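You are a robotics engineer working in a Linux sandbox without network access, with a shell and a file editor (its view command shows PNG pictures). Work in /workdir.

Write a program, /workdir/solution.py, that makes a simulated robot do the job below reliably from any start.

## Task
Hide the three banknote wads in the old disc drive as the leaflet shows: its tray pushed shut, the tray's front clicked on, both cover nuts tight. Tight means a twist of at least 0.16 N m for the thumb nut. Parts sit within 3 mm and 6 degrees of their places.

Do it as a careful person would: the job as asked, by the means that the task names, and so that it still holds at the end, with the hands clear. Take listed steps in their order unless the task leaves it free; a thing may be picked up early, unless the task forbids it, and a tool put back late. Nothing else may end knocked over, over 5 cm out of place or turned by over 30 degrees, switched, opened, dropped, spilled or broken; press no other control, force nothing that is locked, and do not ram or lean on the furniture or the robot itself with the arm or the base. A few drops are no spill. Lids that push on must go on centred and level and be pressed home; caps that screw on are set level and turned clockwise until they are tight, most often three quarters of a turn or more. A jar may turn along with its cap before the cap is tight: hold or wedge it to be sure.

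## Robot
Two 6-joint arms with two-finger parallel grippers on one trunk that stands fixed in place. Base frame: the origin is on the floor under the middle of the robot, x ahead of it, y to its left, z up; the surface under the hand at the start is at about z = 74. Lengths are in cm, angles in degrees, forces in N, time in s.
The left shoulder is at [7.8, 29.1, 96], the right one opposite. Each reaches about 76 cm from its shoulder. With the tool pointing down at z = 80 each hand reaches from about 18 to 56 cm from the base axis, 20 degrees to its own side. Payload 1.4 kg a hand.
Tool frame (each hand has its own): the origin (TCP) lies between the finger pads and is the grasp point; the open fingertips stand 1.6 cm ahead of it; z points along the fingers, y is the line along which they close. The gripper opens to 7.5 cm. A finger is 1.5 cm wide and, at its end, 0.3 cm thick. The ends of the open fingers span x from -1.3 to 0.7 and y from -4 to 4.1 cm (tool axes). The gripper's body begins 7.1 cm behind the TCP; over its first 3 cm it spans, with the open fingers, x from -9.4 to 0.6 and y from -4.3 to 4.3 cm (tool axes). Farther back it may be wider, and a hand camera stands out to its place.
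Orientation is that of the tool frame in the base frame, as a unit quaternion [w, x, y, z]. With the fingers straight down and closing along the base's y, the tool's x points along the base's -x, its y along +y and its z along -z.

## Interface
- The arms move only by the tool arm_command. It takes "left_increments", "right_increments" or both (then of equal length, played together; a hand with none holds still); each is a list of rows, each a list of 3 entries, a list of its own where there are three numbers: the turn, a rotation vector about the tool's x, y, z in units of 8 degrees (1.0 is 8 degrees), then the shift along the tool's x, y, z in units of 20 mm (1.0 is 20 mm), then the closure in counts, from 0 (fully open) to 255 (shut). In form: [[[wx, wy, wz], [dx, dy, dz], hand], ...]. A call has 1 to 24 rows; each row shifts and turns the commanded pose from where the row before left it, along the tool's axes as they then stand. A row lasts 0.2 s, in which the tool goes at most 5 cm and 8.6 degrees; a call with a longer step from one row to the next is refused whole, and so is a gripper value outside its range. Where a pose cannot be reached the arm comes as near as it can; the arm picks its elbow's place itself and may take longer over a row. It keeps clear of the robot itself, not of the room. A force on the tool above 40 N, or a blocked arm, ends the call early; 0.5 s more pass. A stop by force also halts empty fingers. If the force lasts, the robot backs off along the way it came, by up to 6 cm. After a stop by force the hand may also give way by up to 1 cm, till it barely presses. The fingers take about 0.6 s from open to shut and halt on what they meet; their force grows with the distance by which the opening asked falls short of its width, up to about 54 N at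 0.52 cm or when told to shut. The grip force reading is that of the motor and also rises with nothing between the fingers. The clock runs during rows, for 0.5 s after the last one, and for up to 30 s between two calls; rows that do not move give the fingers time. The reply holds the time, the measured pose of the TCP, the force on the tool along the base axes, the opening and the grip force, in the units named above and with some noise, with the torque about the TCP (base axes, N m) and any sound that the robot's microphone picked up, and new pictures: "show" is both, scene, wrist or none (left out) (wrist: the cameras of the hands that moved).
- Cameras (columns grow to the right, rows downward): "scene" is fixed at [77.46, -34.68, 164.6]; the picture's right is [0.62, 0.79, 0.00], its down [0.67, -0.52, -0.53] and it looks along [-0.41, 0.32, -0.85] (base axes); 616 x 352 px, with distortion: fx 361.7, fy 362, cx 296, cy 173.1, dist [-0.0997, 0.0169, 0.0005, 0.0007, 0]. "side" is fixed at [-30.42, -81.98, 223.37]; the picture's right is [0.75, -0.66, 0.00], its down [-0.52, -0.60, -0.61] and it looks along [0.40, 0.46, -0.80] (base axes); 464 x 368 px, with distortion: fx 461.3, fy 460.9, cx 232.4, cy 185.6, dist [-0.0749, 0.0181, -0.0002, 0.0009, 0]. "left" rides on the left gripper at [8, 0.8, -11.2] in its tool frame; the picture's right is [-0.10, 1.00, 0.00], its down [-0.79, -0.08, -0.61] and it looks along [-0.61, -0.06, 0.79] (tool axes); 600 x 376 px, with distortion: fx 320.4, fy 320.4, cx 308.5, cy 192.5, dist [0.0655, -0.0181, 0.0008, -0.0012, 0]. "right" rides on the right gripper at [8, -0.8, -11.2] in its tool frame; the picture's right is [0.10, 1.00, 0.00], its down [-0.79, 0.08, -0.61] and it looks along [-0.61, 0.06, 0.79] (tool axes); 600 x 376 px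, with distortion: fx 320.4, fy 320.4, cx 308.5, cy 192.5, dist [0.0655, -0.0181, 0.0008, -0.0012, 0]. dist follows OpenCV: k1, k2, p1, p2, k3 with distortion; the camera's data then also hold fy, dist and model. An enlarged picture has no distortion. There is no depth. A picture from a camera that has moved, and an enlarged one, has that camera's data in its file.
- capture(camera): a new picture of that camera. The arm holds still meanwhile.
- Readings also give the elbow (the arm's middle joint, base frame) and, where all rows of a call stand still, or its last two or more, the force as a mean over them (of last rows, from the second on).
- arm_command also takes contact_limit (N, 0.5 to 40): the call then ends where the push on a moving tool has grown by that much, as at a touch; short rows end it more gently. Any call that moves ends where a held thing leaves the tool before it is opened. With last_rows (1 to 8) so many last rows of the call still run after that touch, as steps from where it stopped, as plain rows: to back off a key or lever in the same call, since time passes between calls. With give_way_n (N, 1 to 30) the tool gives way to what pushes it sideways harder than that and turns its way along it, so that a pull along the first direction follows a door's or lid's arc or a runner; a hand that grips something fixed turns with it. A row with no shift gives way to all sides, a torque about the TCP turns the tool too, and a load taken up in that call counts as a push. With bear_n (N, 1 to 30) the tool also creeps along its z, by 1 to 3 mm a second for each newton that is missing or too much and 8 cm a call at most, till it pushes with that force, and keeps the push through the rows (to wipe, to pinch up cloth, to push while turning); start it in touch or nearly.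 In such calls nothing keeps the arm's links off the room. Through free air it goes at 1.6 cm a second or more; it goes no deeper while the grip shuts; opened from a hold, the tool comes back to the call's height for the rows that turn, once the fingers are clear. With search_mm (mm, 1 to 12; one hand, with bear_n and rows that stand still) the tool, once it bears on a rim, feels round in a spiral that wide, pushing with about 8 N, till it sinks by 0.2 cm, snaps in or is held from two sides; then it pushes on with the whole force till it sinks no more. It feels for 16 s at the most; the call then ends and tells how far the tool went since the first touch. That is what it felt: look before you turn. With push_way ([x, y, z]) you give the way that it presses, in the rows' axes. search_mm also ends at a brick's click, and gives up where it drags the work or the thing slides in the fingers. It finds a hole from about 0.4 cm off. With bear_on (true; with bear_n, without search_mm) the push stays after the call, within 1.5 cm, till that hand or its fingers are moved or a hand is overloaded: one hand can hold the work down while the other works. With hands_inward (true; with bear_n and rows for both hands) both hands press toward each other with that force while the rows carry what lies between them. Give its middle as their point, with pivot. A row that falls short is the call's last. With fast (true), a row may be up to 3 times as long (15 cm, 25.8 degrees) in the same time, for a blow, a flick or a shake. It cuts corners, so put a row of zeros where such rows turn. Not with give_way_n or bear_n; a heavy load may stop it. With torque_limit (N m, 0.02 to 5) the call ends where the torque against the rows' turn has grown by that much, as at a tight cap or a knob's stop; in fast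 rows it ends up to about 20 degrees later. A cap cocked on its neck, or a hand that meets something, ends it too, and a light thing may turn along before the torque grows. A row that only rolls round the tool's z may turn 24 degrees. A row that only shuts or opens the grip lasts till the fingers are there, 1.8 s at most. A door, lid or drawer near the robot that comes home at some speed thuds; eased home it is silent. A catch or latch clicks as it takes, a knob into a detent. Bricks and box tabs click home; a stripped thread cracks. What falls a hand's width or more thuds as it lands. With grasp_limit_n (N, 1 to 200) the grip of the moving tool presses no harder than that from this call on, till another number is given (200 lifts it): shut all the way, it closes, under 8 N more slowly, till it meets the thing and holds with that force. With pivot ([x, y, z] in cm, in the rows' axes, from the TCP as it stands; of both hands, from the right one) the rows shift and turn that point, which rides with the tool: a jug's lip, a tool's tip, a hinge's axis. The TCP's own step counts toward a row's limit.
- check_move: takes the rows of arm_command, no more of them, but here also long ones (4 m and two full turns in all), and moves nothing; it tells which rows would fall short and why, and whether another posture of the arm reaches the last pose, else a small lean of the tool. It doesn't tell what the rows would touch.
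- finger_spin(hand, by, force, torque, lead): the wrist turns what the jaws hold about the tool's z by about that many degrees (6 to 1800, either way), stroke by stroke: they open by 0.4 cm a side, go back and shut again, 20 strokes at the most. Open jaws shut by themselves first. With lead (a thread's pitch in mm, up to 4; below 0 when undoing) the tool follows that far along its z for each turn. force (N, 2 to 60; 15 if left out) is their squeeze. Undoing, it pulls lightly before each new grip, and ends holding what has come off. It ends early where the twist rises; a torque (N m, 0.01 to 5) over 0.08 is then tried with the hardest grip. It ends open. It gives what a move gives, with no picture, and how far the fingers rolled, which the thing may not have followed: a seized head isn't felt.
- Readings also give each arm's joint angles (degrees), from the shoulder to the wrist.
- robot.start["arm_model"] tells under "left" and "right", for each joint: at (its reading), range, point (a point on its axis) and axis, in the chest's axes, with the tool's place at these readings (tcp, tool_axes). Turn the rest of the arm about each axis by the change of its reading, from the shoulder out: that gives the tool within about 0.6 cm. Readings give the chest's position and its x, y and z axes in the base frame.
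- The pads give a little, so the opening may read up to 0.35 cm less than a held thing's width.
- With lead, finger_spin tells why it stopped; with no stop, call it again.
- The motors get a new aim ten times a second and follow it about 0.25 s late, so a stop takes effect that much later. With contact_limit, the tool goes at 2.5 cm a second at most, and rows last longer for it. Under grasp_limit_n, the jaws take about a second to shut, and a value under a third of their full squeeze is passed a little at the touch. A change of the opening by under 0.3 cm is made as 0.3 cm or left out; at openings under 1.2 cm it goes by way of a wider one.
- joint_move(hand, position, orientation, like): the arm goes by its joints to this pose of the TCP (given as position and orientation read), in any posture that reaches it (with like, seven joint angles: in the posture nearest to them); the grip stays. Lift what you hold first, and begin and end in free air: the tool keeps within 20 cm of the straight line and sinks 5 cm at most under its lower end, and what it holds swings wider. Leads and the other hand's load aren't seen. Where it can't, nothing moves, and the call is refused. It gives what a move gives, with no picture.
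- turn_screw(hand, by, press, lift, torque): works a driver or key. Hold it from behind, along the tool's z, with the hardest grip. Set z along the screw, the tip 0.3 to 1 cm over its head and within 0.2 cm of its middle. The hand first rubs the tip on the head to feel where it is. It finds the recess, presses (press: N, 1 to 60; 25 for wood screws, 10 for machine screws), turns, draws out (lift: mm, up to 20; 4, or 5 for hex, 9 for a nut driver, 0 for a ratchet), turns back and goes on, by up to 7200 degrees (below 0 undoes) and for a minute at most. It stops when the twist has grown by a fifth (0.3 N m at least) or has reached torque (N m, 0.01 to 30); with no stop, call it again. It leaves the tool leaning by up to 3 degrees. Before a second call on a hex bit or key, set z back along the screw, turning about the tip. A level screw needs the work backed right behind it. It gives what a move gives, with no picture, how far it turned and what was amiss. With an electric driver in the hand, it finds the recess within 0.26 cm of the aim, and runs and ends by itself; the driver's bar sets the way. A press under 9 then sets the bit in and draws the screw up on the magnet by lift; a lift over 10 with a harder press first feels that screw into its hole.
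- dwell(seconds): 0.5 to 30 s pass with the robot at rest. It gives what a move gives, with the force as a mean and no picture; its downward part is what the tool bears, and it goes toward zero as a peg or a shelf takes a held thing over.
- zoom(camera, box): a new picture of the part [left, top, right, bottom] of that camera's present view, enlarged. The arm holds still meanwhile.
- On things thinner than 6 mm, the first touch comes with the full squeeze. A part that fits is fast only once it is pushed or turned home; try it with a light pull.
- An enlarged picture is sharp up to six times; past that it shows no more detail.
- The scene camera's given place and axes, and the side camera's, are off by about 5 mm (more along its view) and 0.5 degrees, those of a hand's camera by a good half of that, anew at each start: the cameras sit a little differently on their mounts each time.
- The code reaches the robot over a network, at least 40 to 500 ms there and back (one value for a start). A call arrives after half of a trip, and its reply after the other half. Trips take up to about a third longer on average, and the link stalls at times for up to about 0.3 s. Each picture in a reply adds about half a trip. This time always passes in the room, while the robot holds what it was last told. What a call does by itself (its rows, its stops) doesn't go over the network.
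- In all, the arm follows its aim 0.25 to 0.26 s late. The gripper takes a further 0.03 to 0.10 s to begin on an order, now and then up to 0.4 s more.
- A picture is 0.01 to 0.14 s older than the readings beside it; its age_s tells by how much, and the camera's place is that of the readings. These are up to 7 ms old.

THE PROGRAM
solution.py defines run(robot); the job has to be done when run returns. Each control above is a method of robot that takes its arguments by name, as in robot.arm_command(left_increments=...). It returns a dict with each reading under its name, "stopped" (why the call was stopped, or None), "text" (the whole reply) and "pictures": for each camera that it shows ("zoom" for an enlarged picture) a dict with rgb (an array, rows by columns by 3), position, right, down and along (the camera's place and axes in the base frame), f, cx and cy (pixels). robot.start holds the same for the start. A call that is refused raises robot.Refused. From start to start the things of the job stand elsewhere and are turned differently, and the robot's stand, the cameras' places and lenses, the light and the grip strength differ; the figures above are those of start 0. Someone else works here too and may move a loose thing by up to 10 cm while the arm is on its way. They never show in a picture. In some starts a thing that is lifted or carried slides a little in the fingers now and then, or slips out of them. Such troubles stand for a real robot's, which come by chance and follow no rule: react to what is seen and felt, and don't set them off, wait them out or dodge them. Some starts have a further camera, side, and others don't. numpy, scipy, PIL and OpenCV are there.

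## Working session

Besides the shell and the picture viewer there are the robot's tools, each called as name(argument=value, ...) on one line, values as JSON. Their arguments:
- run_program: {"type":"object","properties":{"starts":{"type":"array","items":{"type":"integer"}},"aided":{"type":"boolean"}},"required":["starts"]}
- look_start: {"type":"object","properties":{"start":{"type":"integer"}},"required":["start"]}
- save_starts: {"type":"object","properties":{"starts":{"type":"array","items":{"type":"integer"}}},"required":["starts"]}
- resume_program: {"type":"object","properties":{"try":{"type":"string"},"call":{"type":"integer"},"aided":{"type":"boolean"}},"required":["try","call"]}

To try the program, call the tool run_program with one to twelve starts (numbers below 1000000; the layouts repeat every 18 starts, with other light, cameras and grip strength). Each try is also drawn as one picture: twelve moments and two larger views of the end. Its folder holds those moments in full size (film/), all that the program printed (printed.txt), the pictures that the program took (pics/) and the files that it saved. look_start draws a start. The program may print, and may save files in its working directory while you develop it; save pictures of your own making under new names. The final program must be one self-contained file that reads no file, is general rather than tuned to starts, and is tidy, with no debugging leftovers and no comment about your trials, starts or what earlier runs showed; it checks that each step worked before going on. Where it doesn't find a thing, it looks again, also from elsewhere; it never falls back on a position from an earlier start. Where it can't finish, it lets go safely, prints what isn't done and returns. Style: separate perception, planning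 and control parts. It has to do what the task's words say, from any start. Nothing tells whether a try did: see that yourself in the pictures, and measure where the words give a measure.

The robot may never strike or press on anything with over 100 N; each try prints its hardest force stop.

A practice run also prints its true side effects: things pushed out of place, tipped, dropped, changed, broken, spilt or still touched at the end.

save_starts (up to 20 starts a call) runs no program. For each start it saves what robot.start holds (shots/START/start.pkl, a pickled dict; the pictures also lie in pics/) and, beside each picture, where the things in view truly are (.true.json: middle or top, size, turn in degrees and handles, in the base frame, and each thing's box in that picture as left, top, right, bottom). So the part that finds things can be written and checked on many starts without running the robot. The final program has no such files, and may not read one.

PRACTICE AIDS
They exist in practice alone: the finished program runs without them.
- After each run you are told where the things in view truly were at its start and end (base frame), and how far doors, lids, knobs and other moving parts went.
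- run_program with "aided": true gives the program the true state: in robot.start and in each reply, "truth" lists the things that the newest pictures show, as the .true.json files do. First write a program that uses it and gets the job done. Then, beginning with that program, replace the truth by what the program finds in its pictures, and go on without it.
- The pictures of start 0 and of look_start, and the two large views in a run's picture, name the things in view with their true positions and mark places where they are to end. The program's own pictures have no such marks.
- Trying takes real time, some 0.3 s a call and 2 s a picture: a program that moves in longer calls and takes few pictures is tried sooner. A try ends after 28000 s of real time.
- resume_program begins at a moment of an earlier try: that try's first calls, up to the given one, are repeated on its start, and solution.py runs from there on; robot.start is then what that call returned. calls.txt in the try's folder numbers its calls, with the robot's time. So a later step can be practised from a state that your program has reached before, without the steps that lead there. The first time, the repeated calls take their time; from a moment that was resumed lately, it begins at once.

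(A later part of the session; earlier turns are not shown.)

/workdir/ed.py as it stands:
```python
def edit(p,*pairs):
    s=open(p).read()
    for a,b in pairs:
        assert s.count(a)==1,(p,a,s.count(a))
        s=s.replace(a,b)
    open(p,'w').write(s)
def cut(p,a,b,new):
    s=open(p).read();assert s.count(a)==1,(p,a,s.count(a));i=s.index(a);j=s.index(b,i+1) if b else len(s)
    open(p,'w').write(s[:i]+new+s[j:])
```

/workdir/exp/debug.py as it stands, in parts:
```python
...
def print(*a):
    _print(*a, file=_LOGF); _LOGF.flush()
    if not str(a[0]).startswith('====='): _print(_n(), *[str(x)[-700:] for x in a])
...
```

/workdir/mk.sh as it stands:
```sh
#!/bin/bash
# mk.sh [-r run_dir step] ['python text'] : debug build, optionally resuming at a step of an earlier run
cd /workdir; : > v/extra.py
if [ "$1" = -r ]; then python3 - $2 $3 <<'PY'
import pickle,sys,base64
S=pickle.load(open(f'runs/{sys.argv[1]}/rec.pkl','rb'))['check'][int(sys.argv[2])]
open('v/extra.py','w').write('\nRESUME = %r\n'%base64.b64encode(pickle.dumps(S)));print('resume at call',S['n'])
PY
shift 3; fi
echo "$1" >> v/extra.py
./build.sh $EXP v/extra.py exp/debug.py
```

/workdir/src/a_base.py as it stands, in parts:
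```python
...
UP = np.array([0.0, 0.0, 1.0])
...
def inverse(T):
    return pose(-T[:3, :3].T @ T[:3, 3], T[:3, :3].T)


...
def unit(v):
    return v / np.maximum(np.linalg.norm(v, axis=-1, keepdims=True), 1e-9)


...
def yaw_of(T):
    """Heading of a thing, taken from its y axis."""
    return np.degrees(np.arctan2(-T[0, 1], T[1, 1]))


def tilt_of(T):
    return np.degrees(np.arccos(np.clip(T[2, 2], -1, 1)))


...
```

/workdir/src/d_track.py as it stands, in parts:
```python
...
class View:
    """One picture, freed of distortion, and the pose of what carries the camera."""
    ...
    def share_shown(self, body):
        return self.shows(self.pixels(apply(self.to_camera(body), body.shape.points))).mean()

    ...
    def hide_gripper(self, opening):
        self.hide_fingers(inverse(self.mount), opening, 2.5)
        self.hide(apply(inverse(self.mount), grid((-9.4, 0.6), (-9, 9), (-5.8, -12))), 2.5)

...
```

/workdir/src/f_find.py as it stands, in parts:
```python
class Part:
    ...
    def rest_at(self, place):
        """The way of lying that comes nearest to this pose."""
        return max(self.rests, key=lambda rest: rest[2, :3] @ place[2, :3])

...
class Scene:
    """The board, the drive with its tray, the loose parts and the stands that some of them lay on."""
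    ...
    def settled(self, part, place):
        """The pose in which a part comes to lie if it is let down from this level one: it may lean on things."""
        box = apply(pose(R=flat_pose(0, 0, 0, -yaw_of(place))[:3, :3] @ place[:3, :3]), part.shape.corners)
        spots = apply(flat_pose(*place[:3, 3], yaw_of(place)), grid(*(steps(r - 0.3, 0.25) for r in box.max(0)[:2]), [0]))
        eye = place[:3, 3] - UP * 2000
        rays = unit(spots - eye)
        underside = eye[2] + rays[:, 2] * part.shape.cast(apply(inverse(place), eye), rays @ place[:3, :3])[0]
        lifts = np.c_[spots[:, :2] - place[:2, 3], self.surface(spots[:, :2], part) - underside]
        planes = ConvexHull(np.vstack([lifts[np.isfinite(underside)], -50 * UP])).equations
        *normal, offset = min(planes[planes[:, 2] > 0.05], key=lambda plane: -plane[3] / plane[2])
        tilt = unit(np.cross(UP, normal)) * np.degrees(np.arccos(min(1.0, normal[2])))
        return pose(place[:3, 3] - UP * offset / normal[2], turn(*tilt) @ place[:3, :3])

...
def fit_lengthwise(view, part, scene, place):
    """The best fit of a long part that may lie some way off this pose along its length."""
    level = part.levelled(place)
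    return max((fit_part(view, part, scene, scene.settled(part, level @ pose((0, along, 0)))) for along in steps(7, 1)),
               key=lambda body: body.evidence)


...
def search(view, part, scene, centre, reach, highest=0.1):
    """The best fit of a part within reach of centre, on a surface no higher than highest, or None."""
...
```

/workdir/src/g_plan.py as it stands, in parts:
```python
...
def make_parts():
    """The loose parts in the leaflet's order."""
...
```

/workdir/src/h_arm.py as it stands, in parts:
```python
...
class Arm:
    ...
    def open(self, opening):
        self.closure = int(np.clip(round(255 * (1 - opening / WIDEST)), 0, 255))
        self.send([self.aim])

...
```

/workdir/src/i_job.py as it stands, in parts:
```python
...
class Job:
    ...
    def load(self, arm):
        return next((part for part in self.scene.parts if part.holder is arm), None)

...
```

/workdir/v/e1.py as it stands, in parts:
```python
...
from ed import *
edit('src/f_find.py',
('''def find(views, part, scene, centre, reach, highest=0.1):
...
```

```bash
cd /workdir && cat > t_dbg2.py <<'E'
# t_dbg2.py run idx cx cy n : traces search
from dev import *
import dev
run=sys.argv[1];R=pickle.load(open(f'runs/{run}/rec.pkl','rb'));idx=int(sys.argv[2]);S=Scene(make_parts());part=S.parts[idx]
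f=lambda T:f'[{T[0,3]:.2f} {T[1,3]:.2f} {T[2,3]:.2f} y{yaw_of(T):.1f} t{tilt_of(T):.1f} l{tilt_of(T@inverse(part.rest_at(T))):.1f}]'
fp=dev.fit_part
def fp2(v,p,s,place,tilt=.2):
    b=fp(v,p,s,place,tilt);print(sys._getframe(1).f_code.co_name[:12],f(place),tilt,f(b.pose),'m%.2f ev%.0f sh%.2f'%(b.match,b.evidence,v.share_shown(b)));return b
dev.fit_part=fp2
for L in R['log']:
    for i,T,h,m,s in L['notes']:
        if i!=idx and m>.45 and s>5: S.parts[i].pose=L['carrier']@T if h else T
    if L['n']!=int(sys.argv[5]): continue
    v=View(R['calls'][L['k']][2]['pictures'][L['arm']],L['carrier'],L['mount']);v.hide_gripper(L['opening']);S.tray_out=L['tray']
    b=search(v,part,S,np.array([float(sys.argv[3]),float(sys.argv[4])]),(14,21),5.5);print('->',b and f(b.pose));break
E
export OMP_NUM_THREADS=1; python3 t_dbg2.py 032_start44 4 -14.2 0 372 | awk '$0!~/m0\.[0-3]/' | head -70; python3 t_dbg2.py 032_start45 5 -5 0 424
```

```text
search [-9.56 -6.75 0.76 y-0.0 t0.0 l0.0] 0.2 [-9.71 -7.01 0.76 y-0.4 t0.0 l0.0] m0.49 ev3 sh0.93
search [-9.56 -6.75 0.76 y-0.0 t0.0 l0.0] 12 [-9.94 -6.98 0.97 y0.7 t5.2 l5.2] m0.47 ev2 sh0.94
search [-9.56 -6.75 0.60 y-0.0 t90.0 l0.0] 0.2 [-9.61 -7.00 0.60 y0.0 t90.0 l0.0] m0.46 ev1 sh0.94
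search [-9.56 -6.75 0.60 y-0.0 t90.0 l0.0] 12 [-9.81 -6.98 0.29 y0.5 t93.5 l3.9] m0.42 ev-3 sh0.96
search [-9.56 -6.75 0.60 y-0.0 t90.0 l0.0] 0.2 [-9.58 -7.00 0.60 y-0.6 t90.0 l0.0] m0.65 ev16 sh0.96
search [-9.57 -6.75 0.61 y0.0 t91.2 l1.2] 12 [-9.44 -6.99 0.24 y-0.8 t93.5 l3.5] m0.71 ev14 sh0.96
search [-4.21 12.85 0.60 y12.0 t90.0 l0.0] 0.2 [-5.04 12.81 0.60 y3.6 t90.0 l0.0] m0.54 ev3 sh0.59
search [-4.21 12.85 0.60 y12.0 t90.0 l0.0] 0.2 [-4.57 12.87 0.60 y9.0 t90.0 l0.0] m0.40 ev-1 sh0.58
search [3.24 8.84 1.02 y108.0 t0.0 l0.0] 0.2 [3.90 8.49 1.02 y106.1 t0.0 l0.0] m0.43 ev-0 sh0.59
search [3.24 21.45 2.13 y18.0 t0.0 l0.0] 0.2 [3.45 21.36 2.13 y15.9 t0.0 l0.0] m0.58 ev1 sh0.23
search [2.27 20.33 3.01 y28.3 t23.6 l23.6] 12 [2.12 20.34 2.41 y26.6 t27.6 l27.6] m0.70 ev4 sh0.28
search [3.24 21.45 1.97 y18.0 t90.0 l0.0] 0.2 [3.58 21.47 1.97 y15.4 t90.0 l0.0] m0.58 ev1 sh0.25
search [2.19 20.14 2.94 y32.6 t96.1 l11.3] 12 [1.92 20.23 2.02 y28.3 t88.1 l23.6] m0.67 ev5 sh0.31
search [3.24 21.45 1.97 y18.0 t90.0 l0.0] 0.2 [3.50 21.58 1.97 y15.5 t90.0 l0.0] m0.62 ev1 sh0.25
search [2.19 20.13 2.95 y33.2 t83.8 l11.4] 12 [1.93 20.21 2.20 y30.7 t86.9 l22.9] m0.69 ev6 sh0.29
search [-6.97 21.23 0.76 y-0.0 t0.0 l0.0] 0.2 [-7.19 21.55 0.76 y0.4 t0.0 l0.0] m0.41 ev-3 sh0.92
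search [-6.97 21.23 0.76 y-0.0 t0.0 l0.0] 12 [-7.20 21.41 0.76 y0.9 t4.5 l4.5] m0.46 ev1 sh0.92
<genexpr> [-9.65 -13.00 0.61 y-0.6 t88.8 l1.2] 0.2 [-9.61 -12.61 0.60 y-0.3 t88.8 l1.2] m0.40 ev-4 sh0.96
<genexpr> [-9.64 -12.00 0.61 y-0.6 t88.8 l1.2] 0.2 [-9.64 -12.14 0.60 y-0.6 t88.8 l1.2] m0.46 ev1 sh0.96
<genexpr> [-9.63 -11.00 0.61 y-0.6 t88.8 l1.2] 0.2 [-9.59 -11.04 0.60 y-0.3 t88.7 l1.3] m0.49 ev3 sh0.90
<genexpr> [-9.62 -10.00 0.61 y-0.6 t88.8 l1.2] 0.2 [-9.60 -10.42 0.60 y-0.3 t88.7 l1.3] m0.51 ev5 sh0.85
<genexpr> [-9.61 -9.00 0.61 y-0.6 t88.8 l1.2] 0.2 [-9.60 -8.77 0.59 y-0.4 t88.7 l1.3] m0.61 ev13 sh0.91
<genexpr> [-9.59 -8.00 0.61 y-0.6 t91.2 l1.2] 0.2 [-9.60 -8.16 0.60 y-0.5 t91.0 l1.0] m0.70 ev19 sh0.96
<genexpr> [-9.58 -7.00 0.61 y-0.6 t88.8 l1.2] 0.2 [-9.58 -7.00 0.59 y-0.6 t88.7 l1.3] m0.66 ev17 sh0.95
<genexpr> [-9.57 -6.00 0.61 y-0.6 t88.8 l1.2] 0.2 [-9.57 -6.14 0.60 y-0.7 t88.7 l1.3] m0.59 ev11 sh0.96
<genexpr> [-9.56 -5.00 0.61 y-0.6 t91.2 l1.2] 0.2 [-9.55 -5.19 0.60 y-0.7 t91.0 l1.0] m0.53 ev6 sh0.95
<genexpr> [-9.55 -4.00 0.61 y-0.6 t91.2 l1.2] 0.2 [-9.56 -4.19 0.60 y-0.4 t91.0 l1.0] m0.47 ev2 sh0.89
<genexpr> [-9.54 -3.00 0.61 y-0.6 t91.2 l1.2] 0.2 [-9.59 -2.70 0.60 y-0.2 t91.1 l1.1] m0.43 ev-2 sh0.88
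<genexpr> [-10.10 -8.16 0.77 y-0.5 t1.0 l1.0] 0.2 [-9.72 -7.96 0.77 y-0.5 t0.9 l0.9] m0.57 ev8 sh0.94
<genexpr> [-9.60 -8.16 0.76 y-0.5 t1.0 l1.0] 0.2 [-9.71 -7.97 0.75 y-0.4 t0.9 l0.9] m0.57 ev8 sh0.94
<genexpr> [-9.10 -8.17 0.75 y-0.5 t1.0 l1.0] 0.2 [-9.36 -7.99 0.76 y-3.2 t1.1 l1.1] m0.50 ev4 sh0.92
<genexpr> [-10.10 -8.16 0.77 y179.5 t1.0 l1.0] 0.2 [-9.71 -7.98 0.76 y179.6 t1.0 l1.0] m0.83 ev39 sh0.97
<genexpr> [-9.60 -8.16 0.76 y179.5 t1.0 l1.0] 0.2 [-9.70 -7.99 0.75 y179.6 t1.0 l1.0] m0.83 ev39 sh0.97
<genexpr> [-9.10 -8.17 0.75 y179.5 t1.0 l1.0] 0.2 [-9.15 -7.91 0.75 y179.5 t1.0 l1.0] m0.48 ev3 sh0.94
<genexpr> [-10.10 -8.16 0.61 y-0.5 t89.0 l1.0] 0.2 [-9.61 -7.90 0.61 y-0.2 t89.1 l0.9] m0.44 ev-1 sh0.94
<genexpr> [-9.60 -8.16 0.60 y-0.5 t89.0 l1.0] 0.2 [-9.60 -8.12 0.59 y-0.4 t89.2 l0.9] m0.47 ev2 sh0.95
<genexpr> [-9.60 -8.16 0.60 y179.5 t91.0 l1.0] 0.2 [-9.87 -8.17 0.60 y-178.5 t91.0 l1.0] m0.41 ev-4 sh0.96
<genexpr> [-10.10 -8.16 0.61 y-0.5 t91.0 l1.0] 0.2 [-9.61 -8.17 0.61 y-0.5 t90.9 l0.9] m0.70 ev19 sh0.96
<genexpr> [-9.60 -8.16 0.60 y-0.5 t91.0 l1.0] 0.2 [-9.60 -8.18 0.59 y-0.5 t90.9 l0.9] m0.70 ev20 sh0.95
<genexpr> [-9.10 -8.17 0.59 y-0.5 t91.0 l1.0] 0.2 [-8.99 -8.19 0.60 y-0.7 t91.0 l1.0] m0.44 ev-1 sh0.93
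<genexpr> [-10.10 -8.16 0.61 y179.5 t89.0 l1.0] 0.2 [-9.62 -8.17 0.61 y179.6 t89.0 l1.0] m0.61 ev16 sh0.96
<genexpr> [-9.60 -8.16 0.60 y179.5 t89.0 l1.0] 0.2 [-9.61 -8.17 0.60 y179.5 t89.0 l1.0] m0.62 ev16 sh0.96
<genexpr> [-9.10 -8.17 0.59 y179.5 t89.0 l1.0] 0.2 [-9.03 -8.19 0.59 y179.4 t89.0 l1.0] m0.49 ev4 sh0.94
<genexpr> [-10.10 -8.16 0.77 y-0.5 t179.0 l1.0] 0.2 [-9.70 -7.97 0.77 y-0.5 t179.0 l1.0] m0.71 ev27 sh0.97
<genexpr> [-9.60 -8.16 0.76 y-0.5 t179.0 l1.0] 0.2 [-9.70 -7.97 0.75 y-0.5 t179.0 l1.0] m0.71 ev27 sh0.97
<genexpr> [-9.10 -8.17 0.75 y-0.5 t179.0 l1.0] 0.2 [-9.14 -7.94 0.76 y-0.5 t179.0 l1.0] m0.53 ev8 sh0.94
<genexpr> [-10.10 -8.16 0.77 y179.5 t179.0 l1.0] 0.2 [-9.71 -7.97 0.76 y179.5 t179.1 l0.9] m0.72 ev18 sh0.94
<genexpr> [-9.60 -8.16 0.76 y179.5 t179.0 l1.0] 0.2 [-9.70 -7.98 0.75 y179.5 t179.1 l0.9] m0.72 ev18 sh0.94
<genexpr> [-9.10 -8.17 0.75 y179.5 t179.0 l1.0] 0.2 [-9.13 -8.04 0.75 y179.6 t179.0 l1.0] m0.51 ev4 sh0.92
-> [-9.71 -7.98 0.76 y179.6 t1.0 l1.0]
search [1.33 6.69 1.65 y-0.0 t0.0 l0.0] 0.2 [1.26 6.53 1.65 y2.0 t0.0 l0.0] m0.21 ev-19 sh0.90
search [-0.32 5.69 3.96 y2.4 t4.7 l4.7] 12 [-0.67 5.80 4.58 y2.4 t6.4 l6.4] m0.29 ev-21 sh0.89
search [7.37 -1.63 -0.00 y-0.0 t0.0 l0.0] 0.2 [7.37 -1.61 0.00 y-0.2 t0.0 l0.0] m0.11 ev-2 sh0.88
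search [3.59 -1.69 3.97 y2.1 t6.5 l6.5] 12 [3.62 -0.71 3.58 y5.1 t11.7 l11.7] m0.30 ev-15 sh0.76
search [-8.43 5.15 0.00 y90.0 t0.0 l0.0] 0.2 [-8.24 4.94 0.00 y96.4 t0.0 l0.0] m0.24 ev-9 sh0.41
search [-10.13 4.45 2.81 y86.8 t16.2 l16.2] 12 [-10.27 3.97 2.63 y89.9 t16.9 l16.9] m0.20 ev-16 sh0.34
search [0.58 0.00 3.05 y6.0 t0.0 l0.0] 0.2 [0.55 -0.23 3.05 y4.4 t0.0 l0.0] m0.27 ev-19 sh0.79
search [-0.30 -0.05 4.15 y6.0 t0.1 l0.1] 12 [-0.36 -0.32 4.43 y4.2 t8.3 l8.3] m0.40 ev-6 sh0.78
search [2.22 -6.78 3.05 y156.0 t0.0 l0.0] 0.2 [2.07 -6.41 3.05 y158.1 t0.0 l0.0] m0.15 ev-31 sh0.86
search [2.00 -6.56 3.47 y154.9 t4.1 l4.1] 12 [1.82 -6.46 3.19 y157.6 t6.9 l6.9] m0.15 ev-34 sh0.87
search [0.78 -11.59 0.00 y90.0 t0.0 l0.0] 0.2 [0.78 -11.30 -0.00 y91.8 t0.0 l0.0] m0.03 ev-17 sh0.64
search [-1.49 -10.31 3.16 y92.6 t8.3 l8.3] 12 [-1.33 -10.28 3.06 y95.2 t12.0 l12.0] m0.14 ev-27 sh0.57
<genexpr> [-0.36 -0.32 4.43 y4.2 t8.3 l8.3] 0.2 [-0.37 -0.33 4.46 y4.2 t8.5 l8.5] m0.41 ev-5 sh0.77
<genexpr> [-0.36 -0.32 4.43 y-175.8 t8.3 l8.3] 0.2 [-0.33 -0.48 4.44 y-175.1 t10.0 l10.0] m0.41 ev-4 sh0.78
-> None
```

```bash
cd /workdir && python3 - <<'E'
from ed import *
edit('src/f_find.py',
("""        tilt = unit(np.cross(UP, normal)) * np.degrees(np.arccos(min(1.0, normal[2])))
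""","""        tilt = np.degrees(np.cross(UP, normal)) * (normal[2] < 0.999)
"""))
E
export OMP_NUM_THREADS=1; (timeout 570 python3 t_drops.py 032_start42 032_start43 > v/g1.txt 2>&1 & timeout 570 python3 t_drops.py 032_start44 032_start45 > v/g2.txt 2>&1; wait); cat v/g1.txt v/g2.txt | cut -c1-250 > v/drops_after.txt; diff <(sed 's/ [0-9]*s$//; s/np.float64//g' v/drops_before.txt) <(sed 's/ [0-9]*s$//; s/np.float64//g' v/drops_after.txt); ./mk.sh
```

```text
10c10
<     330 (array([-13.72,  -1.26,   0.6 ]), 32, 90, (0.54), (6.4))
---
>     330 (array([-13.72,  -1.26,   0.61]), 32, 90, (0.54), (6.3))
12,14c12,14
<     414 (array([-13.53,  -3.42,   1.1 ]), 36, 92, (0.66), (18.3))
<     416 (array([-13.32,  -3.41,   0.6 ]), -145, 90, (0.61), (12.6))
<     418 (array([-13.42,  -3.21,   0.6 ]), 35, 90, (0.55), (6.6))
---
>     414 (array([-13.41,  -3.33,   0.61]), -145, 90, (0.56), (11.7))
>     416 (array([-13.33,  -3.41,   0.61]), -145, 90, (0.61), (12.6))
>     418 (array([-13.42,  -3.21,   0.61]), 35, 90, (0.55), (6.7))
16c16
<     674 None
---
>     674 (array([-2.93,  5.21,  5.13]), 0, 4, (0.88), (65.2))
30c30
<     306 (array([-15.94,   1.57,   0.61]), 133, 90, (0.8), (26.9))
---
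>     306 (array([-15.94,   1.57,   0.61]), 133, 90, (0.8), (27.0))
32c32
<     353 (array([-13.31,  10.34,   0.6 ]), -67, 90, (0.8), (14.9))
---
>     353 (array([-16.6 ,   8.96,   0.61]), -67, 90, (0.77), (9.8))
34c34
<     357 (array([-10.54,  11.42,   0.6 ]), -68, 90, (0.73), (21.0))
---
>     357 (array([-10.54,  11.42,   0.61]), -68, 90, (0.73), (21.1))
36c36
<     470 (array([ 1.72, 25.27,  1.31]), 0, 0, (0.97), (59.9))
---
>     470 (array([ 1.72, 25.27,  1.32]), 0, 0, (0.97), (60.2))
48c48
<     86 (array([-1.11,  4.6 ,  0.92]), 167, 10, (0.81), (18.5))
---
>     86 (array([-1.37,  4.53,  1.24]), 168, 10, (0.82), (19.3))
50c50
<     203 (array([  5.26, -20.85,   4.22]), 1, 5, (0.81), (71.7))
---
>     203 (array([  5.26, -20.85,   4.22]), 1, 5, (0.81), (71.8))
55c55
<     372 (array([-9.71, -7.98,  0.76]), 180, 0, (0.84), (34.9))
---
>     372 (array([-9.71, -7.01,  0.76]), 180, 0, (0.68), (21.3))
57,58c57,58
<     401 (array([  0.33, -13.34,   0.6 ]), -161, 90, (0.63), (12.4))
<     403 None
---
>     401 (array([ -0.45, -13.77,   3.15]), -154, 87, (0.69), (21.5))
>     403 (array([ -0.43, -13.77,   3.03]), -154, 89, (0.7), (16.7))
62c62
<     927 (array([-5.54, 21.66,  1.29]), 0, 0, (0.97), (74.4))
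---
>     927 (array([-5.54, 21.66,  1.29]), 0, 0, (0.97), (74.5))
79c79
<     161 (array([  3.88, -11.81,   4.49]), 0, 4, (0.87), (78.8))
---
>     161 (array([  3.88, -11.81,   4.49]), 0, 4, (0.88), (79.3))
81c81
<     263 (array([ 2.52, -5.91,  3.76]), -10, 6, (0.93), (47.2))
---
>     263 (array([ 2.52, -5.91,  3.76]), -10, 7, (0.93), (47.2))
2286 solution.py
```

```bash
cd /workdir && sed -i 's/for along in steps(7, 1))/for along in steps(7, 0.7))/' src/f_find.py && ./mk.sh
```

```text
2286 solution.py
```

run_program(starts=[59,60,61,62,63,65,68,69,70,71])

```text
start 59: the program ran to its end; ended at 561 s after 428 calls; force stops 0; side effects: none; picture: runs/033_start59/film.png
truly, at the start (base frame, cm): green banknote wad middle [40.3, 25.4, 75.3], turned -81.0 degrees; green banknote wad middle [41.5, 12.6, 75.3], turned 144.0 degrees; dummy circuit card middle [57.3, -40.5, 76.1], turned -90.0 degrees; slim banknote wad middle [42.3, -40.0, 75.8], turned -90.0 degrees; drive cover middle [55.3, 18.1, 76.1], turned -90.0 degrees; tray front middle [39.2, -7.0, 75.6], turned 180.0 degrees; thumb nut middle [41.0, -22.5, 75.5], turned 96.0 degrees; thumb nut middle [39.3, -26.5, 75.5], turned -90.0 degrees; blue parts board middle [49.8, -10.0, 74.8], turned -90.0 degrees; old disc drive middle [53.3, -7.0, 77.3], turned -90.0 degrees; old drive tray middle [53.3, -22.8, 78.0], slid to 12.5 (shut 0.0, open 12.5)
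truly, at the end (base frame, cm): green banknote wad middle [53.3, -4.3, 75.6], turned -90.0 degrees; dummy circuit card middle [53.4, -7.5, 76.9], turned -90.0 degrees; slim banknote wad middle [53.2, -10.0, 78.1], turned -90.0 degrees; drive cover middle [55.3, 18.1, 76.1], turned -90.0 degrees; tray front middle [53.3, -17.6, 78.3], turned -90.0 degrees; thumb nut middle [41.0, -22.5, 75.5], turned 96.0 degrees; thumb nut middle [39.3, -26.5, 75.5], turned -90.0 degrees
truly, parts that move: old drive tray slides from 0 (shut) to 125 (open) mm: 125 at the start, -0 to 125 on the way, 0 at the end
423 snap
427 Stopped: no hand can bring the cover to its place. Not done: cover on; first nut tight; second nut tight
428 end 428 cpu 104

start 60: the program ran to its end; ended at 126 s after 89 calls; force stops 0; side effects: none; picture: runs/033_start60/film.png
truly, at the start (base frame, cm): green banknote wad middle [34.3, 33.5, 75.3], turned 1.0 degrees; green banknote wad middle [34.4, 22.6, 75.3], turned -128.0 degrees; dummy circuit card middle [52.3, -30.5, 76.1], turned -90.0 degrees; slim banknote wad middle [37.3, -30.0, 75.8], turned -90.0 degrees; drive cover middle [50.3, 28.1, 76.1], turned -90.0 degrees; tray front middle [33.0, 3.0, 75.4], turned 130.0 degrees; thumb nut middle [34.0, -12.5, 75.5], turned -166.0 degrees; thumb nut middle [34.3, -16.5, 75.5], turned -90.0 degrees; old drive tray middle [48.3, -12.8, 78.0], slid to 12.5 (shut 0.0, open 12.5); blue parts board middle [44.8, 0.0, 74.8], turned -90.0 degrees; old disc drive middle [48.3, 3.0, 77.3], turned -90.0 degrees
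truly, at the end (base frame, cm): green banknote wad middle [34.3, 33.5, 75.3], turned 1.0 degrees; green banknote wad middle [48.2, -1.3, 75.6], turned -90.0 degrees; dummy circuit card middle [52.3, -30.5, 76.1], turned -90.0 degrees; slim banknote wad middle [37.3, -30.0, 75.8], turned -90.0 degrees; drive cover middle [50.3, 28.1, 76.1], turned -90.0 degrees; tray front middle [33.0, 3.0, 75.4], turned 130.0 degrees; thumb nut middle [34.0, -12.5, 75.5], turned -166.0 degrees; thumb nut middle [34.3, -16.5, 75.5], turned -90.0 degrees; old disc drive middle [48.3, 3.0, 77.3], turned -90.0 degrees; blue parts board middle [44.8, 0.0, 74.8], turned -90.0 degrees; old drive tray middle [48.3, -12.8, 78.0], slid to 12.5 (shut 0.0, open 12.5); disc drive leaflet middle [73.6, 8.7, 87.3], turned -95.0 degrees
truly, parts that move: old drive tray slides from 0 (shut) to 125 (open) mm: 125 at the start, 125 to 125 on the way, 125 at the end
89 Starting over: the pose is out of reach
89 Starting over: the pose is out of reach
89 Starting over: the pose is out of reach
89 Starting over: the pose is out of reach
89 Starting over: the pose is out of reach
89 Starting over: the pose is out of reach
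89 Starting over: the pose is out of reach
89 Starting over: the pose is out of reach
89 Starting over: the pose is out of reach
89 Stopped: it went wrong again and again. Not done: second thick wad into its pocket; circuit card onto its posts; tray pushed shut; slim wad into the tray; tray front clicked on; cover on; first nut tight; second nut tight
89 Starting over: the pose is out of reach
89 Starting over: the pose is out of reach
89 Starting over: the pose is out of reach
89 Starting over: the pose is out of reach
89 Starting over: the pose is out of reach
89 Starting over: the pose is out of reach
89 Starting over: the pose is out of reach
89 Starting over: the pose is out of reach
89 Starting over: the pose is out of reach
89 The hands are not clear: it went wrong again and again
89 end 89 cpu 83

start 61: the program ran to its end; ended at 1096 s after 706 calls; force stops 0; side effects: drive nut is still touched; drive nut does not stay where it was left; picture: runs/033_start61/film.png
truly, at the start (base frame, cm): green banknote wad middle [30.6, 28.5, 75.3], turned -90.0 degrees; green banknote wad middle [30.6, 19.5, 75.3], turned -90.0 degrees; dummy circuit card middle [47.3, -35.5, 76.1], turned -90.0 degrees; slim banknote wad middle [32.3, -35.0, 75.8], turned -90.0 degrees; drive cover middle [45.3, 23.1, 76.1], turned -90.0 degrees; tray front middle [27.5, -3.4, 75.4], turned -86.0 degrees; thumb nut middle [29.3, -15.5, 75.5], turned -90.0 degrees; thumb nut middle [29.3, -21.5, 75.5], turned -90.0 degrees; old drive tray middle [43.3, -17.8, 78.0], slid to 12.5 (shut 0.0, open 12.5); blue parts board middle [39.8, -5.0, 74.8], turned -90.0 degrees; old disc drive middle [43.3, -2.0, 77.3], turned -90.0 degrees; disc drive leaflet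 middle [69.1, -12.2, 87.3], turned -96.0 degrees
truly, at the end (base frame, cm): green banknote wad middle [43.4, 0.6, 75.6], turned -90.0 degrees; green banknote wad middle [43.4, -6.3, 75.6], turned -90.0 degrees; dummy circuit card middle [43.4, -2.5, 76.9], turned -90.0 degrees; slim banknote wad middle [43.4, -5.0, 78.1], turned -90.0 degrees; drive cover middle [43.4, -1.9, 79.1], turned -90.0 degrees; tray front middle [43.4, -12.7, 78.3], turned -89.0 degrees; thumb nut middle [38.1, 6.7, 79.9], turned -19.0 degrees; thumb nut middle [48.4, 7.0, 81.7], turned -118.0 degrees; old disc drive middle [43.3, -2.0, 77.3], turned -90.0 degrees; old drive tray middle [43.4, -5.3, 78.0], slid to 0.0 (shut 0.0, open 12.5); blue parts board middle [39.8, -5.0, 74.8], turned -90.0 degrees; disc drive leaflet middle [69.1, -12.2, 87.3], turned -96.0 degrees
truly, parts that move: old drive tray slides from 0 (shut) to 125 (open) mm: 125 at the start, -0 to 125 on the way, 0 at the end
24 Starting over: stopped in row 4 (right hand): the held thing left the tool; the commanded pose is now the measured one
387 snap
706 Starting over: the pose is out of reach
706 Starting over: the pose is out of reach
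706 Starting over: the pose is out of reach
706 Starting over: the pose is out of reach
706 Starting over: the pose is out of reach
706 Starting over: the pose is out of reach
706 Starting over: the pose is out of reach
706 Starting over: the pose is out of reach
706 Starting over: the pose is out of reach
706 Stopped: it went wrong again and again. Not done: second nut tight
706 Starting over: the pose is out of reach
706 Starting over: the pose is out of reach
706 Starting over: the pose is out of reach
706 Starting over: the pose is out of reach
706 Starting over: the pose is out of reach
706 Starting over: the pose is out of reach
706 Starting over: the pose is out of reach
706 Starting over: the pose is out of reach
706 Starting over: the pose is out of reach
706 The hands are not clear: it went wrong again and again
706 end 706 cpu 147

start 62: the program ran to its end; ended at 1412 s after 867 calls; force stops 0; side effects: none; picture: runs/033_start62/film.png
truly, at the start (base frame, cm): green banknote wad middle [36.7, 23.5, 75.3], turned -94.0 degrees; green banknote wad middle [35.6, 14.5, 75.3], turned -90.0 degrees; dummy circuit card middle [52.3, -40.5, 76.1], turned -90.0 degrees; slim banknote wad middle [37.3, -40.0, 75.8], turned -90.0 degrees; drive cover middle [50.3, 18.1, 76.1], turned -90.0 degrees; tray front middle [34.2, -7.0, 75.6], turned 180.0 degrees; thumb nut middle [34.3, -20.5, 75.5], turned -90.0 degrees; thumb nut middle [34.3, -26.5, 75.5], turned -90.0 degrees; old drive tray middle [48.3, -22.8, 78.0], slid to 12.5 (shut 0.0, open 12.5); blue parts board middle [44.8, -10.0, 74.8], turned -90.0 degrees; old disc drive middle [48.3, -7.0, 77.3], turned -90.0 degrees
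truly, at the end (base frame, cm): green banknote wad middle [48.4, -4.4, 75.6], turned -90.0 degrees; green banknote wad middle [48.3, -11.4, 75.6], turned -90.0 degrees; dummy circuit card middle [48.3, -7.6, 76.9], turned -90.0 degrees; slim banknote wad middle [48.3, -10.1, 78.1], turned -89.0 degrees; drive cover middle [48.4, -6.9, 79.1], turned -90.0 degrees; tray front middle [48.2, -17.7, 78.3], turned -91.0 degrees; thumb nut middle [43.2, 1.7, 79.9], turned -80.0 degrees; thumb nut middle [53.6, 1.7, 79.9], turned -156.0 degrees; old drive tray middle [48.3, -10.3, 78.0], slid to 0.0 (shut 0.0, open 12.5)
truly, parts that move: old drive tray slides from 0 (shut) to 125 (open) mm: 125 at the start, -0 to 125 on the way, 0 at the end
18 Starting over: stopped in row 8 (right hand): the held thing left the tool; the commanded pose is now the measured one
321 snap
867 end 867 cpu 124

start 63: the program ran to its end; ended at 2115 s after 1282 calls; force stops 0; side effects: none; picture: runs/033_start63/film.png
truly, at the start (base frame, cm): green banknote wad middle [35.6, 28.5, 75.3], turned -90.0 degrees; green banknote wad middle [35.6, 19.5, 75.3], turned -90.0 degrees; dummy circuit card middle [52.3, -35.5, 76.1], turned -90.0 degrees; slim banknote wad middle [37.3, -35.0, 75.8], turned -90.0 degrees; drive cover middle [50.3, 23.1, 76.1], turned -90.0 degrees; tray front middle [34.2, -2.0, 75.6], turned 180.0 degrees; thumb nut middle [34.3, -15.5, 75.5], turned -90.0 degrees; thumb nut middle [32.7, -21.1, 75.5], turned -90.0 degrees; old drive tray middle [48.3, -17.8, 78.0], slid to 12.5 (shut 0.0, open 12.5); blue parts board middle [44.8, -5.0, 74.8], turned -90.0 degrees; old disc drive middle [48.3, -2.0, 77.3], turned -90.0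 degrees
truly, at the end (base frame, cm): green banknote wad middle [48.3, 0.6, 75.6], turned -90.0 degrees; green banknote wad middle [48.4, -6.4, 75.6], turned -90.0 degrees; dummy circuit card middle [48.4, -2.6, 76.9], turned -90.0 degrees; slim banknote wad middle [48.4, -5.1, 78.1], turned -91.0 degrees; drive cover middle [48.3, -1.9, 79.1], turned -90.0 degrees; tray front middle [48.3, -12.7, 78.3], turned -90.0 degrees; thumb nut middle [43.2, 6.7, 79.9], turned -30.0 degrees; thumb nut middle [53.6, 6.7, 79.9], turned -135.0 degrees
truly, parts that move: old drive tray slides from 0 (shut) to 125 (open) mm: 125 at the start, -0 to 125 on the way, 0 at the end
93 Starting over: stopped in row 5 (right hand): the held thing left the tool; the commanded pose is now the measured one
381 snap
429 Starting over: the hand does not get where it should be
467 Starting over: the hand does not get where it should be
515 Starting over: the hand does not get where it should be
561 Starting over: the drive is not seen where it should be
568 Starting over: the drive is not seen where it should be
1021 Starting over: stopped in row 1 (right hand): the held thing left the tool; the commanded pose is now the measured one
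1282 end 1282 cpu 180

start 65: the program ran to its end; ended at 1496 s after 852 calls; force stops 0; side effects: none; picture: runs/033_start65/film.png
truly, at the start (base frame, cm): green banknote wad middle [28.7, 17.6, 75.3], turned -47.0 degrees; green banknote wad middle [30.6, 9.5, 75.3], turned -90.0 degrees; dummy circuit card middle [47.3, -45.5, 76.1], turned -90.0 degrees; slim banknote wad middle [32.3, -45.0, 75.8], turned -90.0 degrees; drive cover middle [45.3, 13.1, 76.1], turned -90.0 degrees; tray front middle [29.2, -12.0, 75.6], turned 180.0 degrees; thumb nut middle [29.3, -25.5, 75.5], turned -90.0 degrees; thumb nut middle [29.3, -31.5, 75.5], turned -90.0 degrees; old drive tray middle [43.3, -27.8, 78.0], slid to 12.5 (shut 0.0, open 12.5); blue parts board middle [39.8, -15.0, 74.8], turned -90.0 degrees; old disc drive middle [43.3, -12.0, 77.3], turned -90.0 degrees; disc drive leaflet middle [69.9, -15.3, 87.3], turned -80.0 degrees
truly, at the end (base frame, cm): green banknote wad middle [43.1, -7.5, 75.6], turned -91.0 degrees; green banknote wad middle [43.1, -14.5, 75.6], turned -89.0 degrees; dummy circuit card middle [43.1, -10.7, 76.9], turned -91.0 degrees; slim banknote wad middle [43.1, -13.2, 78.1], turned -90.0 degrees; drive cover middle [43.2, -9.9, 79.1], turned -90.0 degrees; tray front middle [43.1, -20.8, 78.3], turned -90.0 degrees; thumb nut middle [38.0, -1.4, 79.9], turned 165.0 degrees; thumb nut middle [48.4, -1.4, 79.9], turned 43.0 degrees; old drive tray middle [43.1, -13.4, 78.0], slid to 0.0 (shut 0.0, open 12.5); blue parts board middle [39.6, -13.1, 74.8], turned -90.0 degrees; old disc drive middle [43.2, -10.1, 77.3], turned -90.0 degrees
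truly, parts that move: old drive tray slides from 0 (shut) to 125 (open) mm: 125 at the start, -0 to 125 on the way, 0 at the end
121 Starting over: stopped in row 1 (right hand): the held thing left the tool; the commanded pose is now the measured one
139 Starting over: stopped in row 5 (right hand): the held thing left the tool; the commanded pose is now the measured one
242 Starting over: the drive is not seen where it should be
399 snap
475 Starting over: stopped in row 4 (right hand): the held thing left the tool; the commanded pose is now the measured one
852 end 852 cpu 119

start 68: the program ran to its end; ended at 1576 s after 1025 calls; force stops 0; side effects: none; picture: runs/033_start68/film.png
truly, at the start (base frame, cm): green banknote wad middle [40.6, 33.5, 75.3], turned -90.0 degrees; green banknote wad middle [41.8, 22.5, 75.3], turned 52.0 degrees; dummy circuit card middle [57.3, -30.5, 76.1], turned -90.0 degrees; slim banknote wad middle [42.3, -30.0, 75.8], turned -90.0 degrees; drive cover middle [55.3, 28.2, 76.1], turned -90.0 degrees; tray front middle [39.8, 4.9, 75.4], turned -7.0 degrees; thumb nut middle [39.3, -10.5, 75.5], turned -90.0 degrees; thumb nut middle [40.4, -18.3, 75.5], turned -76.0 degrees; old disc drive middle [53.3, 3.0, 77.3], turned -90.0 degrees; blue parts board middle [49.8, 0.0, 74.8], turned -90.0 degrees; old drive tray middle [53.3, -12.8, 78.0], slid to 12.5 (shut 0.0, open 12.5)
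truly, at the end (base frame, cm): green banknote wad middle [53.4, 5.6, 75.6], turned -90.0 degrees; green banknote wad middle [53.3, -1.4, 75.6], turned -90.0 degrees; dummy circuit card middle [53.4, 2.4, 76.9], turned -90.0 degrees; slim banknote wad middle [53.4, -0.1, 78.1], turned -91.0 degrees; drive cover middle [53.4, 3.2, 79.1], turned -90.0 degrees; tray front middle [53.3, -7.7, 78.3], turned -90.0 degrees; thumb nut middle [48.2, 11.7, 79.9], turned -115.0 degrees; thumb nut middle [58.6, 11.7, 79.9], turned -39.0 degrees
truly, parts that move: old drive tray slides from 0 (shut) to 125 (open) mm: 125 at the start, -0 to 125 on the way, 0 at the end
494 snap
1025 end 1025 cpu 121

start 69: the program ran to its end; ended at 1491 s after 854 calls; force stops 0; side effects: none; picture: runs/033_start69/film.png
truly, at the start (base frame, cm): green banknote wad middle [34.1, 35.3, 75.3], turned 147.0 degrees; green banknote wad middle [33.6, 23.7, 75.3], turned 17.0 degrees; dummy circuit card middle [52.3, -30.5, 76.1], turned -90.0 degrees; slim banknote wad middle [37.3, -30.0, 75.8], turned -90.0 degrees; drive cover middle [50.3, 28.1, 76.1], turned -90.0 degrees; tray front middle [34.1, 3.0, 75.6], turned -180.0 degrees; thumb nut middle [33.9, -11.6, 75.5], turned 94.0 degrees; thumb nut middle [34.3, -16.5, 75.5], turned -90.0 degrees; old drive tray middle [48.3, -12.8, 78.0], slid to 12.5 (shut 0.0, open 12.5); blue parts board middle [44.8, 0.0, 74.8], turned -90.0 degrees; old disc drive middle [48.3, 3.0, 77.3], turned -90.0 degrees
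truly, at the end (base frame, cm): green banknote wad middle [48.3, 5.6, 75.6], turned -90.0 degrees; dummy circuit card middle [48.4, 2.3, 76.9], turned -90.0 degrees; slim banknote wad middle [48.3, -0.1, 78.1], turned -91.0 degrees; drive cover middle [48.3, 3.1, 79.1], turned -90.0 degrees; tray front middle [48.2, -7.7, 78.3], turned -90.0 degrees; thumb nut middle [43.1, 11.7, 79.9], turned 170.0 degrees; thumb nut middle [53.5, 11.7, 79.9], turned -55.0 degrees
truly, parts that move: old drive tray slides from 0 (shut) to 125 (open) mm: 125 at the start, -0 to 125 on the way, 0 at the end
115 Starting over: stopped in row 9 (right hand): the held thing left the tool; the commanded pose is now the measured one
412 snap
854 end 854 cpu 143

start 70: the program ran to its end; ended at 1884 s after 945 calls; force stops 0; side effects: none; picture: runs/033_start70/film.png
truly, at the start (base frame, cm): green banknote wad middle [40.6, 28.5, 75.3], turned -90.0 degrees; green banknote wad middle [40.6, 19.5, 75.3], turned -90.0 degrees; dummy circuit card middle [57.3, -35.5, 76.1], turned -90.0 degrees; slim banknote wad middle [42.3, -35.0, 75.8], turned -90.0 degrees; drive cover middle [55.3, 23.1, 76.1], turned -90.0 degrees; tray front middle [39.2, -2.0, 75.6], turned 180.0 degrees; thumb nut middle [39.3, -15.5, 75.5], turned -90.0 degrees; thumb nut middle [39.4, -20.4, 75.5], turned -93.0 degrees; old drive tray middle [53.3, -17.8, 78.0], slid to 12.5 (shut 0.0, open 12.5); blue parts board middle [49.8, -5.0, 74.8], turned -90.0 degrees; old disc drive middle [53.3, -2.0, 77.3], turned -90.0 degrees
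truly, at the end (base frame, cm): green banknote wad middle [53.4, 0.6, 75.6], turned -90.0 degrees; green banknote wad middle [53.3, -6.4, 75.6], turned -90.0 degrees; dummy circuit card middle [53.3, -2.6, 76.9], turned -90.0 degrees; slim banknote wad middle [53.3, -5.1, 78.1], turned -90.0 degrees; drive cover middle [53.4, -1.8, 79.1], turned -90.0 degrees; tray front middle [53.3, -12.7, 78.3], turned -90.0 degrees; thumb nut middle [58.6, 6.7, 79.9], turned -52.0 degrees; thumb nut middle [48.2, 6.7, 79.9], turned -140.0 degrees
truly, parts that move: old drive tray slides from 0 (shut) to 125 (open) mm: 125 at the start, -0 to 125 on the way, 0 at the end
346 snap
945 end 945 cpu 134

start 71: the program ran to its end; ended at 1182 s after 772 calls; force stops 0; side effects: none; picture: runs/033_start71/film.png
truly, at the start (base frame, cm): green banknote wad middle [40.6, 23.5, 75.3], turned -90.0 degrees; green banknote wad middle [40.6, 14.5, 75.3], turned -90.0 degrees; dummy circuit card middle [57.3, -40.5, 76.1], turned -90.0 degrees; slim banknote wad middle [42.3, -40.0, 75.8], turned -90.0 degrees; drive cover middle [55.3, 18.2, 76.1], turned -90.0 degrees; tray front middle [39.2, -7.0, 75.6], turned -180.0 degrees; thumb nut middle [39.3, -20.5, 75.5], turned -90.0 degrees; thumb nut middle [37.8, -25.6, 75.5], turned -67.0 degrees; blue parts board middle [49.8, -10.0, 74.8], turned -90.0 degrees; old drive tray middle [53.3, -22.8, 78.0], slid to 12.5 (shut 0.0, open 12.5); old disc drive middle [53.3, -7.0, 77.3], turned -90.0 degrees
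truly, at the end (base frame, cm): green banknote wad middle [53.4, -4.3, 75.6], turned -90.0 degrees; green banknote wad middle [53.3, -11.3, 75.6], turned -90.0 degrees; dummy circuit card middle [53.4, -7.5, 76.9], turned -90.0 degrees; slim banknote wad middle [53.4, -10.0, 78.1], turned -90.0 degrees; drive cover middle [53.3, -6.7, 79.1], turned -90.0 degrees; tray front middle [53.3, -17.6, 78.3], turned -90.0 degrees; thumb nut middle [38.9, -5.8, 75.5], turned -180.0 degrees; thumb nut middle [48.2, 1.8, 79.9], turned -102.0 degrees
truly, parts that move: old drive tray slides from 0 (shut) to 125 (open) mm: 125 at the start, -0 to 125 on the way, 0 at the end
369 snap
427 Starting over: the drive is not seen where it should be
434 Starting over: the drive is not seen where it should be
440 Starting over: the drive is not seen where it should be
750 Starting over: the hand does not get where it should be
750 Starting over: the pose is out of reach
750 Starting over: the pose is out of reach
750 Starting over: the pose is out of reach
750 Starting over: the pose is out of reach
750 Starting over: the pose is out of reach
750 Starting over: the pose is out of reach
750 Starting over: the pose is out of reach
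750 Starting over: the pose is out of reach
750 Stopped: it went wrong again and again. Not done: second nut tight
772 end 772 cpu 163
```

```bash
cd /workdir; tail -n +38 runs/033_start60/log.txt | head -75 | cut -c1-200; echo; grep -n "" runs/033_start61/log.txt | awk -F: '$1>0' | grep -A22 "===== 9" | head -60 | cut -c1-200
```

```text
  28        settle [-0.08 -4.40 3.10 y0.3 t168.7] 0.15 4.12 3 -> None (4) [ 0.07  0.    0.19 -0.2  -0.73 -0.02]
  29        look left 0.79 [ 0.02 -0.07 -0.   -0.11 -0.02 -0.08] wad*:0.77/75[-0.06 -4.45 0.90 y-0.0 t0.8]
  39        settle [-0.08 -4.40 3.10 y0.3 t168.7] 0.06 4.12 -> None (10) [ 0.14  0.04 -0.02  0.23  0.43  0.16]
  40        look left 0.71 [ 0.31  0.13 -0.05  0.1  -0.26  0.14] wad*:0.77/75[0.22 -4.27 1.12 y-0.0 t0.7]
  50        settle [-0.08 -4.39 3.10 y0.3 t168.8] 0.06 4.12 -> None (10) [ 0.17 -0.23 -0.01 -0.63 -0.32  0.09]
  51        look left 0.73 [-0.09 -0.13 -0.01 -0.    0.1  -0.25] wad*:0.75/75[-0.14 -4.13 1.17 y0.0 t0.6]
  61        settle [-0.08 -4.39 3.10 y0.3 t168.8] 0.06 4.12 -> None (10) [-0.01 -0.08 -0.09  0.17  0.17 -0.08]
  85      lower [-0.08 -4.39 2.15 y0.3 t168.8] 4.12 -> 0.24 (24) [-0.3  -0.12 -0.24 -0.7  -0.45 -0.17]
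  85    insert  -> True (68) 
  85    release thick wad
  89    look left 0.81 [-0.54 -0.08 -0.01  0.01  0.91  0.01] wad:0.90/103[-0.10 -4.35 0.33 y0.1 t0.9] card:0.60/3 cover:0.00/3
===== 2 second thick wad into its pocket call 89 cpu 83
  89  seat thick wad
  89    fetch thick wad
  89      transfer thick wad -> (<left p10 h-0 w5.08> [0.00 2.60 0.26 y-0.0 t0.0] True) (0) 
  89      pick thick wad <left p10 h-0 w5.08>
Starting over: the pose is out of reach
  89  regroup 
Starting over: the pose is out of reach
  89  regroup 
Starting over: the pose is out of reach
  89  regroup 
Starting over: the pose is out of reach
  89  regroup 
Starting over: the pose is out of reach
  89  regroup 
Starting over: the pose is out of reach
  89  regroup 
Starting over: the pose is out of reach
  89  regroup 
Starting over: the pose is out of reach
  89  regroup 
Starting over: the pose is out of reach
Stopped: it went wrong again and again. Not done: second thick wad into its pocket; circuit card onto its posts; tray pushed shut; slim wad into the tray; tray front clicked on; cover on; first nut ti
  89  clear_hands 
Starting over: the pose is out of reach
  89  regroup 
Starting over: the pose is out of reach
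  89  regroup 
Starting over: the pose is out of reach
  89  regroup 
Starting over: the pose is out of reach
  89  regroup 
Starting over: the pose is out of reach
  89  regroup 
Starting over: the pose is out of reach
  89  regroup 
Starting over: the pose is out of reach
  89  regroup 
Starting over: the pose is out of reach
  89  regroup 
Starting over: the pose is out of reach
The hands are not clear: it went wrong again and again
end 89 cpu 83

373:===== 9 second nut tight call 657 cpu 115
374: 657  screw_on thumb nut
375: 657    start_thread thumb nut
376: 657      fetch thumb nut
377: 657        transfer thumb nut -> (<right p30 h90 w2.3> [5.20 8.70 4.40 y-30.0 t0.0] True) (0) 
378: 657        pick thumb nut <right p30 h90 w2.3>
379: 661          look right 0.69 [ 0.01  0.07  0.04  0.28 -0.05  0.04] wad:0.22/9 front:0.63/88 cover:0.92/36 nut:0.53/5 nut:0.77/32[-14.04 -19.56 0.01 y0.0 t0.0]
380: 663          look right 0.64 [ 0.03 -0.02 -0.01  0.01  0.05 -0.15] wad:0.00/5 card:0.19/19 wad:0.09/1 front:0.64/58 cover:0.84/19 nut:0.38/3 nut:0.75/34[-14.05 -19.56 0.02 y-0.0 t0.0]
381: 664          settle [-14.05 -20.11 3.82 y90.0 t150.0] 0.15 -> None (0) [ 0.13  0.06 -0.01  0.14 -0.5   0.28]
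382: 666          look right 0.59 [ 0.01 -0.02 -0.01 -0.04  0.02 -0.09] wad:0.00/1 card:0.11/25 front:0.65/74 cover:0.80/20 nut:0.78/36[-14.05 -19.57 0.02 y-0.0 t0.0]
383: 669          settle [-14.05 -20.12 2.02 y90.0 t150.0] 0.09 2.00 -> None (3) [ 0.05  0.    0.09 -0.01 -0.31 -0.09]
384: 670          shut 60 -> None (1) (2.2, 51.3)
385: 672          look right 0.58 [ 0.01  0.04  0.02  0.12 -0.08  0.12] wad:0.00/7 card:0.12/23 front:0.62/103 cover:0.88/49 nut*:0.79/25[-13.72 -19.53 2.84 y0.1 t1.1]
386: 672        pick  -> True (15) 
387: 672      fetch  -> [5.20 8.70 4.40 y-30.0 t0.0] (15) 
388: 672      line_up thumb nut [5.20 8.70 4.40 y-30.0 t0.0] [[0.   0.   2.2 ] [0.   0.   1.25]]
389: 675        look right 0.66 [ 0.   -0.02  0.   -0.15 -0.13  0.13] cover:0.84/41 nut:0.76/37 nut*:0.80/25[5.43 8.56 7.98 y-29.7 t0.4]
390: 678        settle [4.97 8.29 8.51 y60.1 t150.7] 0.15 1.16 3 -> None (3) [-0.01  0.05  0.16  0.31 -0.47 -0.01]
391: 679        look right 0.74 [ 0.03 -0.05 -0.09 -0.07 -0.   -0.07] cover:0.83/36 nut:0.77/35 nut*:0.81/25[5.22 8.59 6.33 y-30.0 t0.5]
392: 681        settle [4.98 8.30 7.56 y60.1 t150.9] 0.15 1.16 3 -> None (2) [ 0.04 -0.03 -0.15  0.25 -0.55 -0.24]
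393: 682        look right 0.75 [ 0.    0.01  0.02 -0.   -0.02 -0.02] cover:0.81/38 nut:0.77/34 nut*:0.79/26[5.18 8.67 5.83 y-29.9 t0.4]
394: 682      try_thread thumb nut [5.20 8.70 4.40 y-30.0 t0.0]
395: 692        lower [4.98 8.31 6.81 y60.1 t151.1] 0 0.06 -> 0.20 (10) [-0.01  0.   -0.2   0.27 -0.41  0.01]
```

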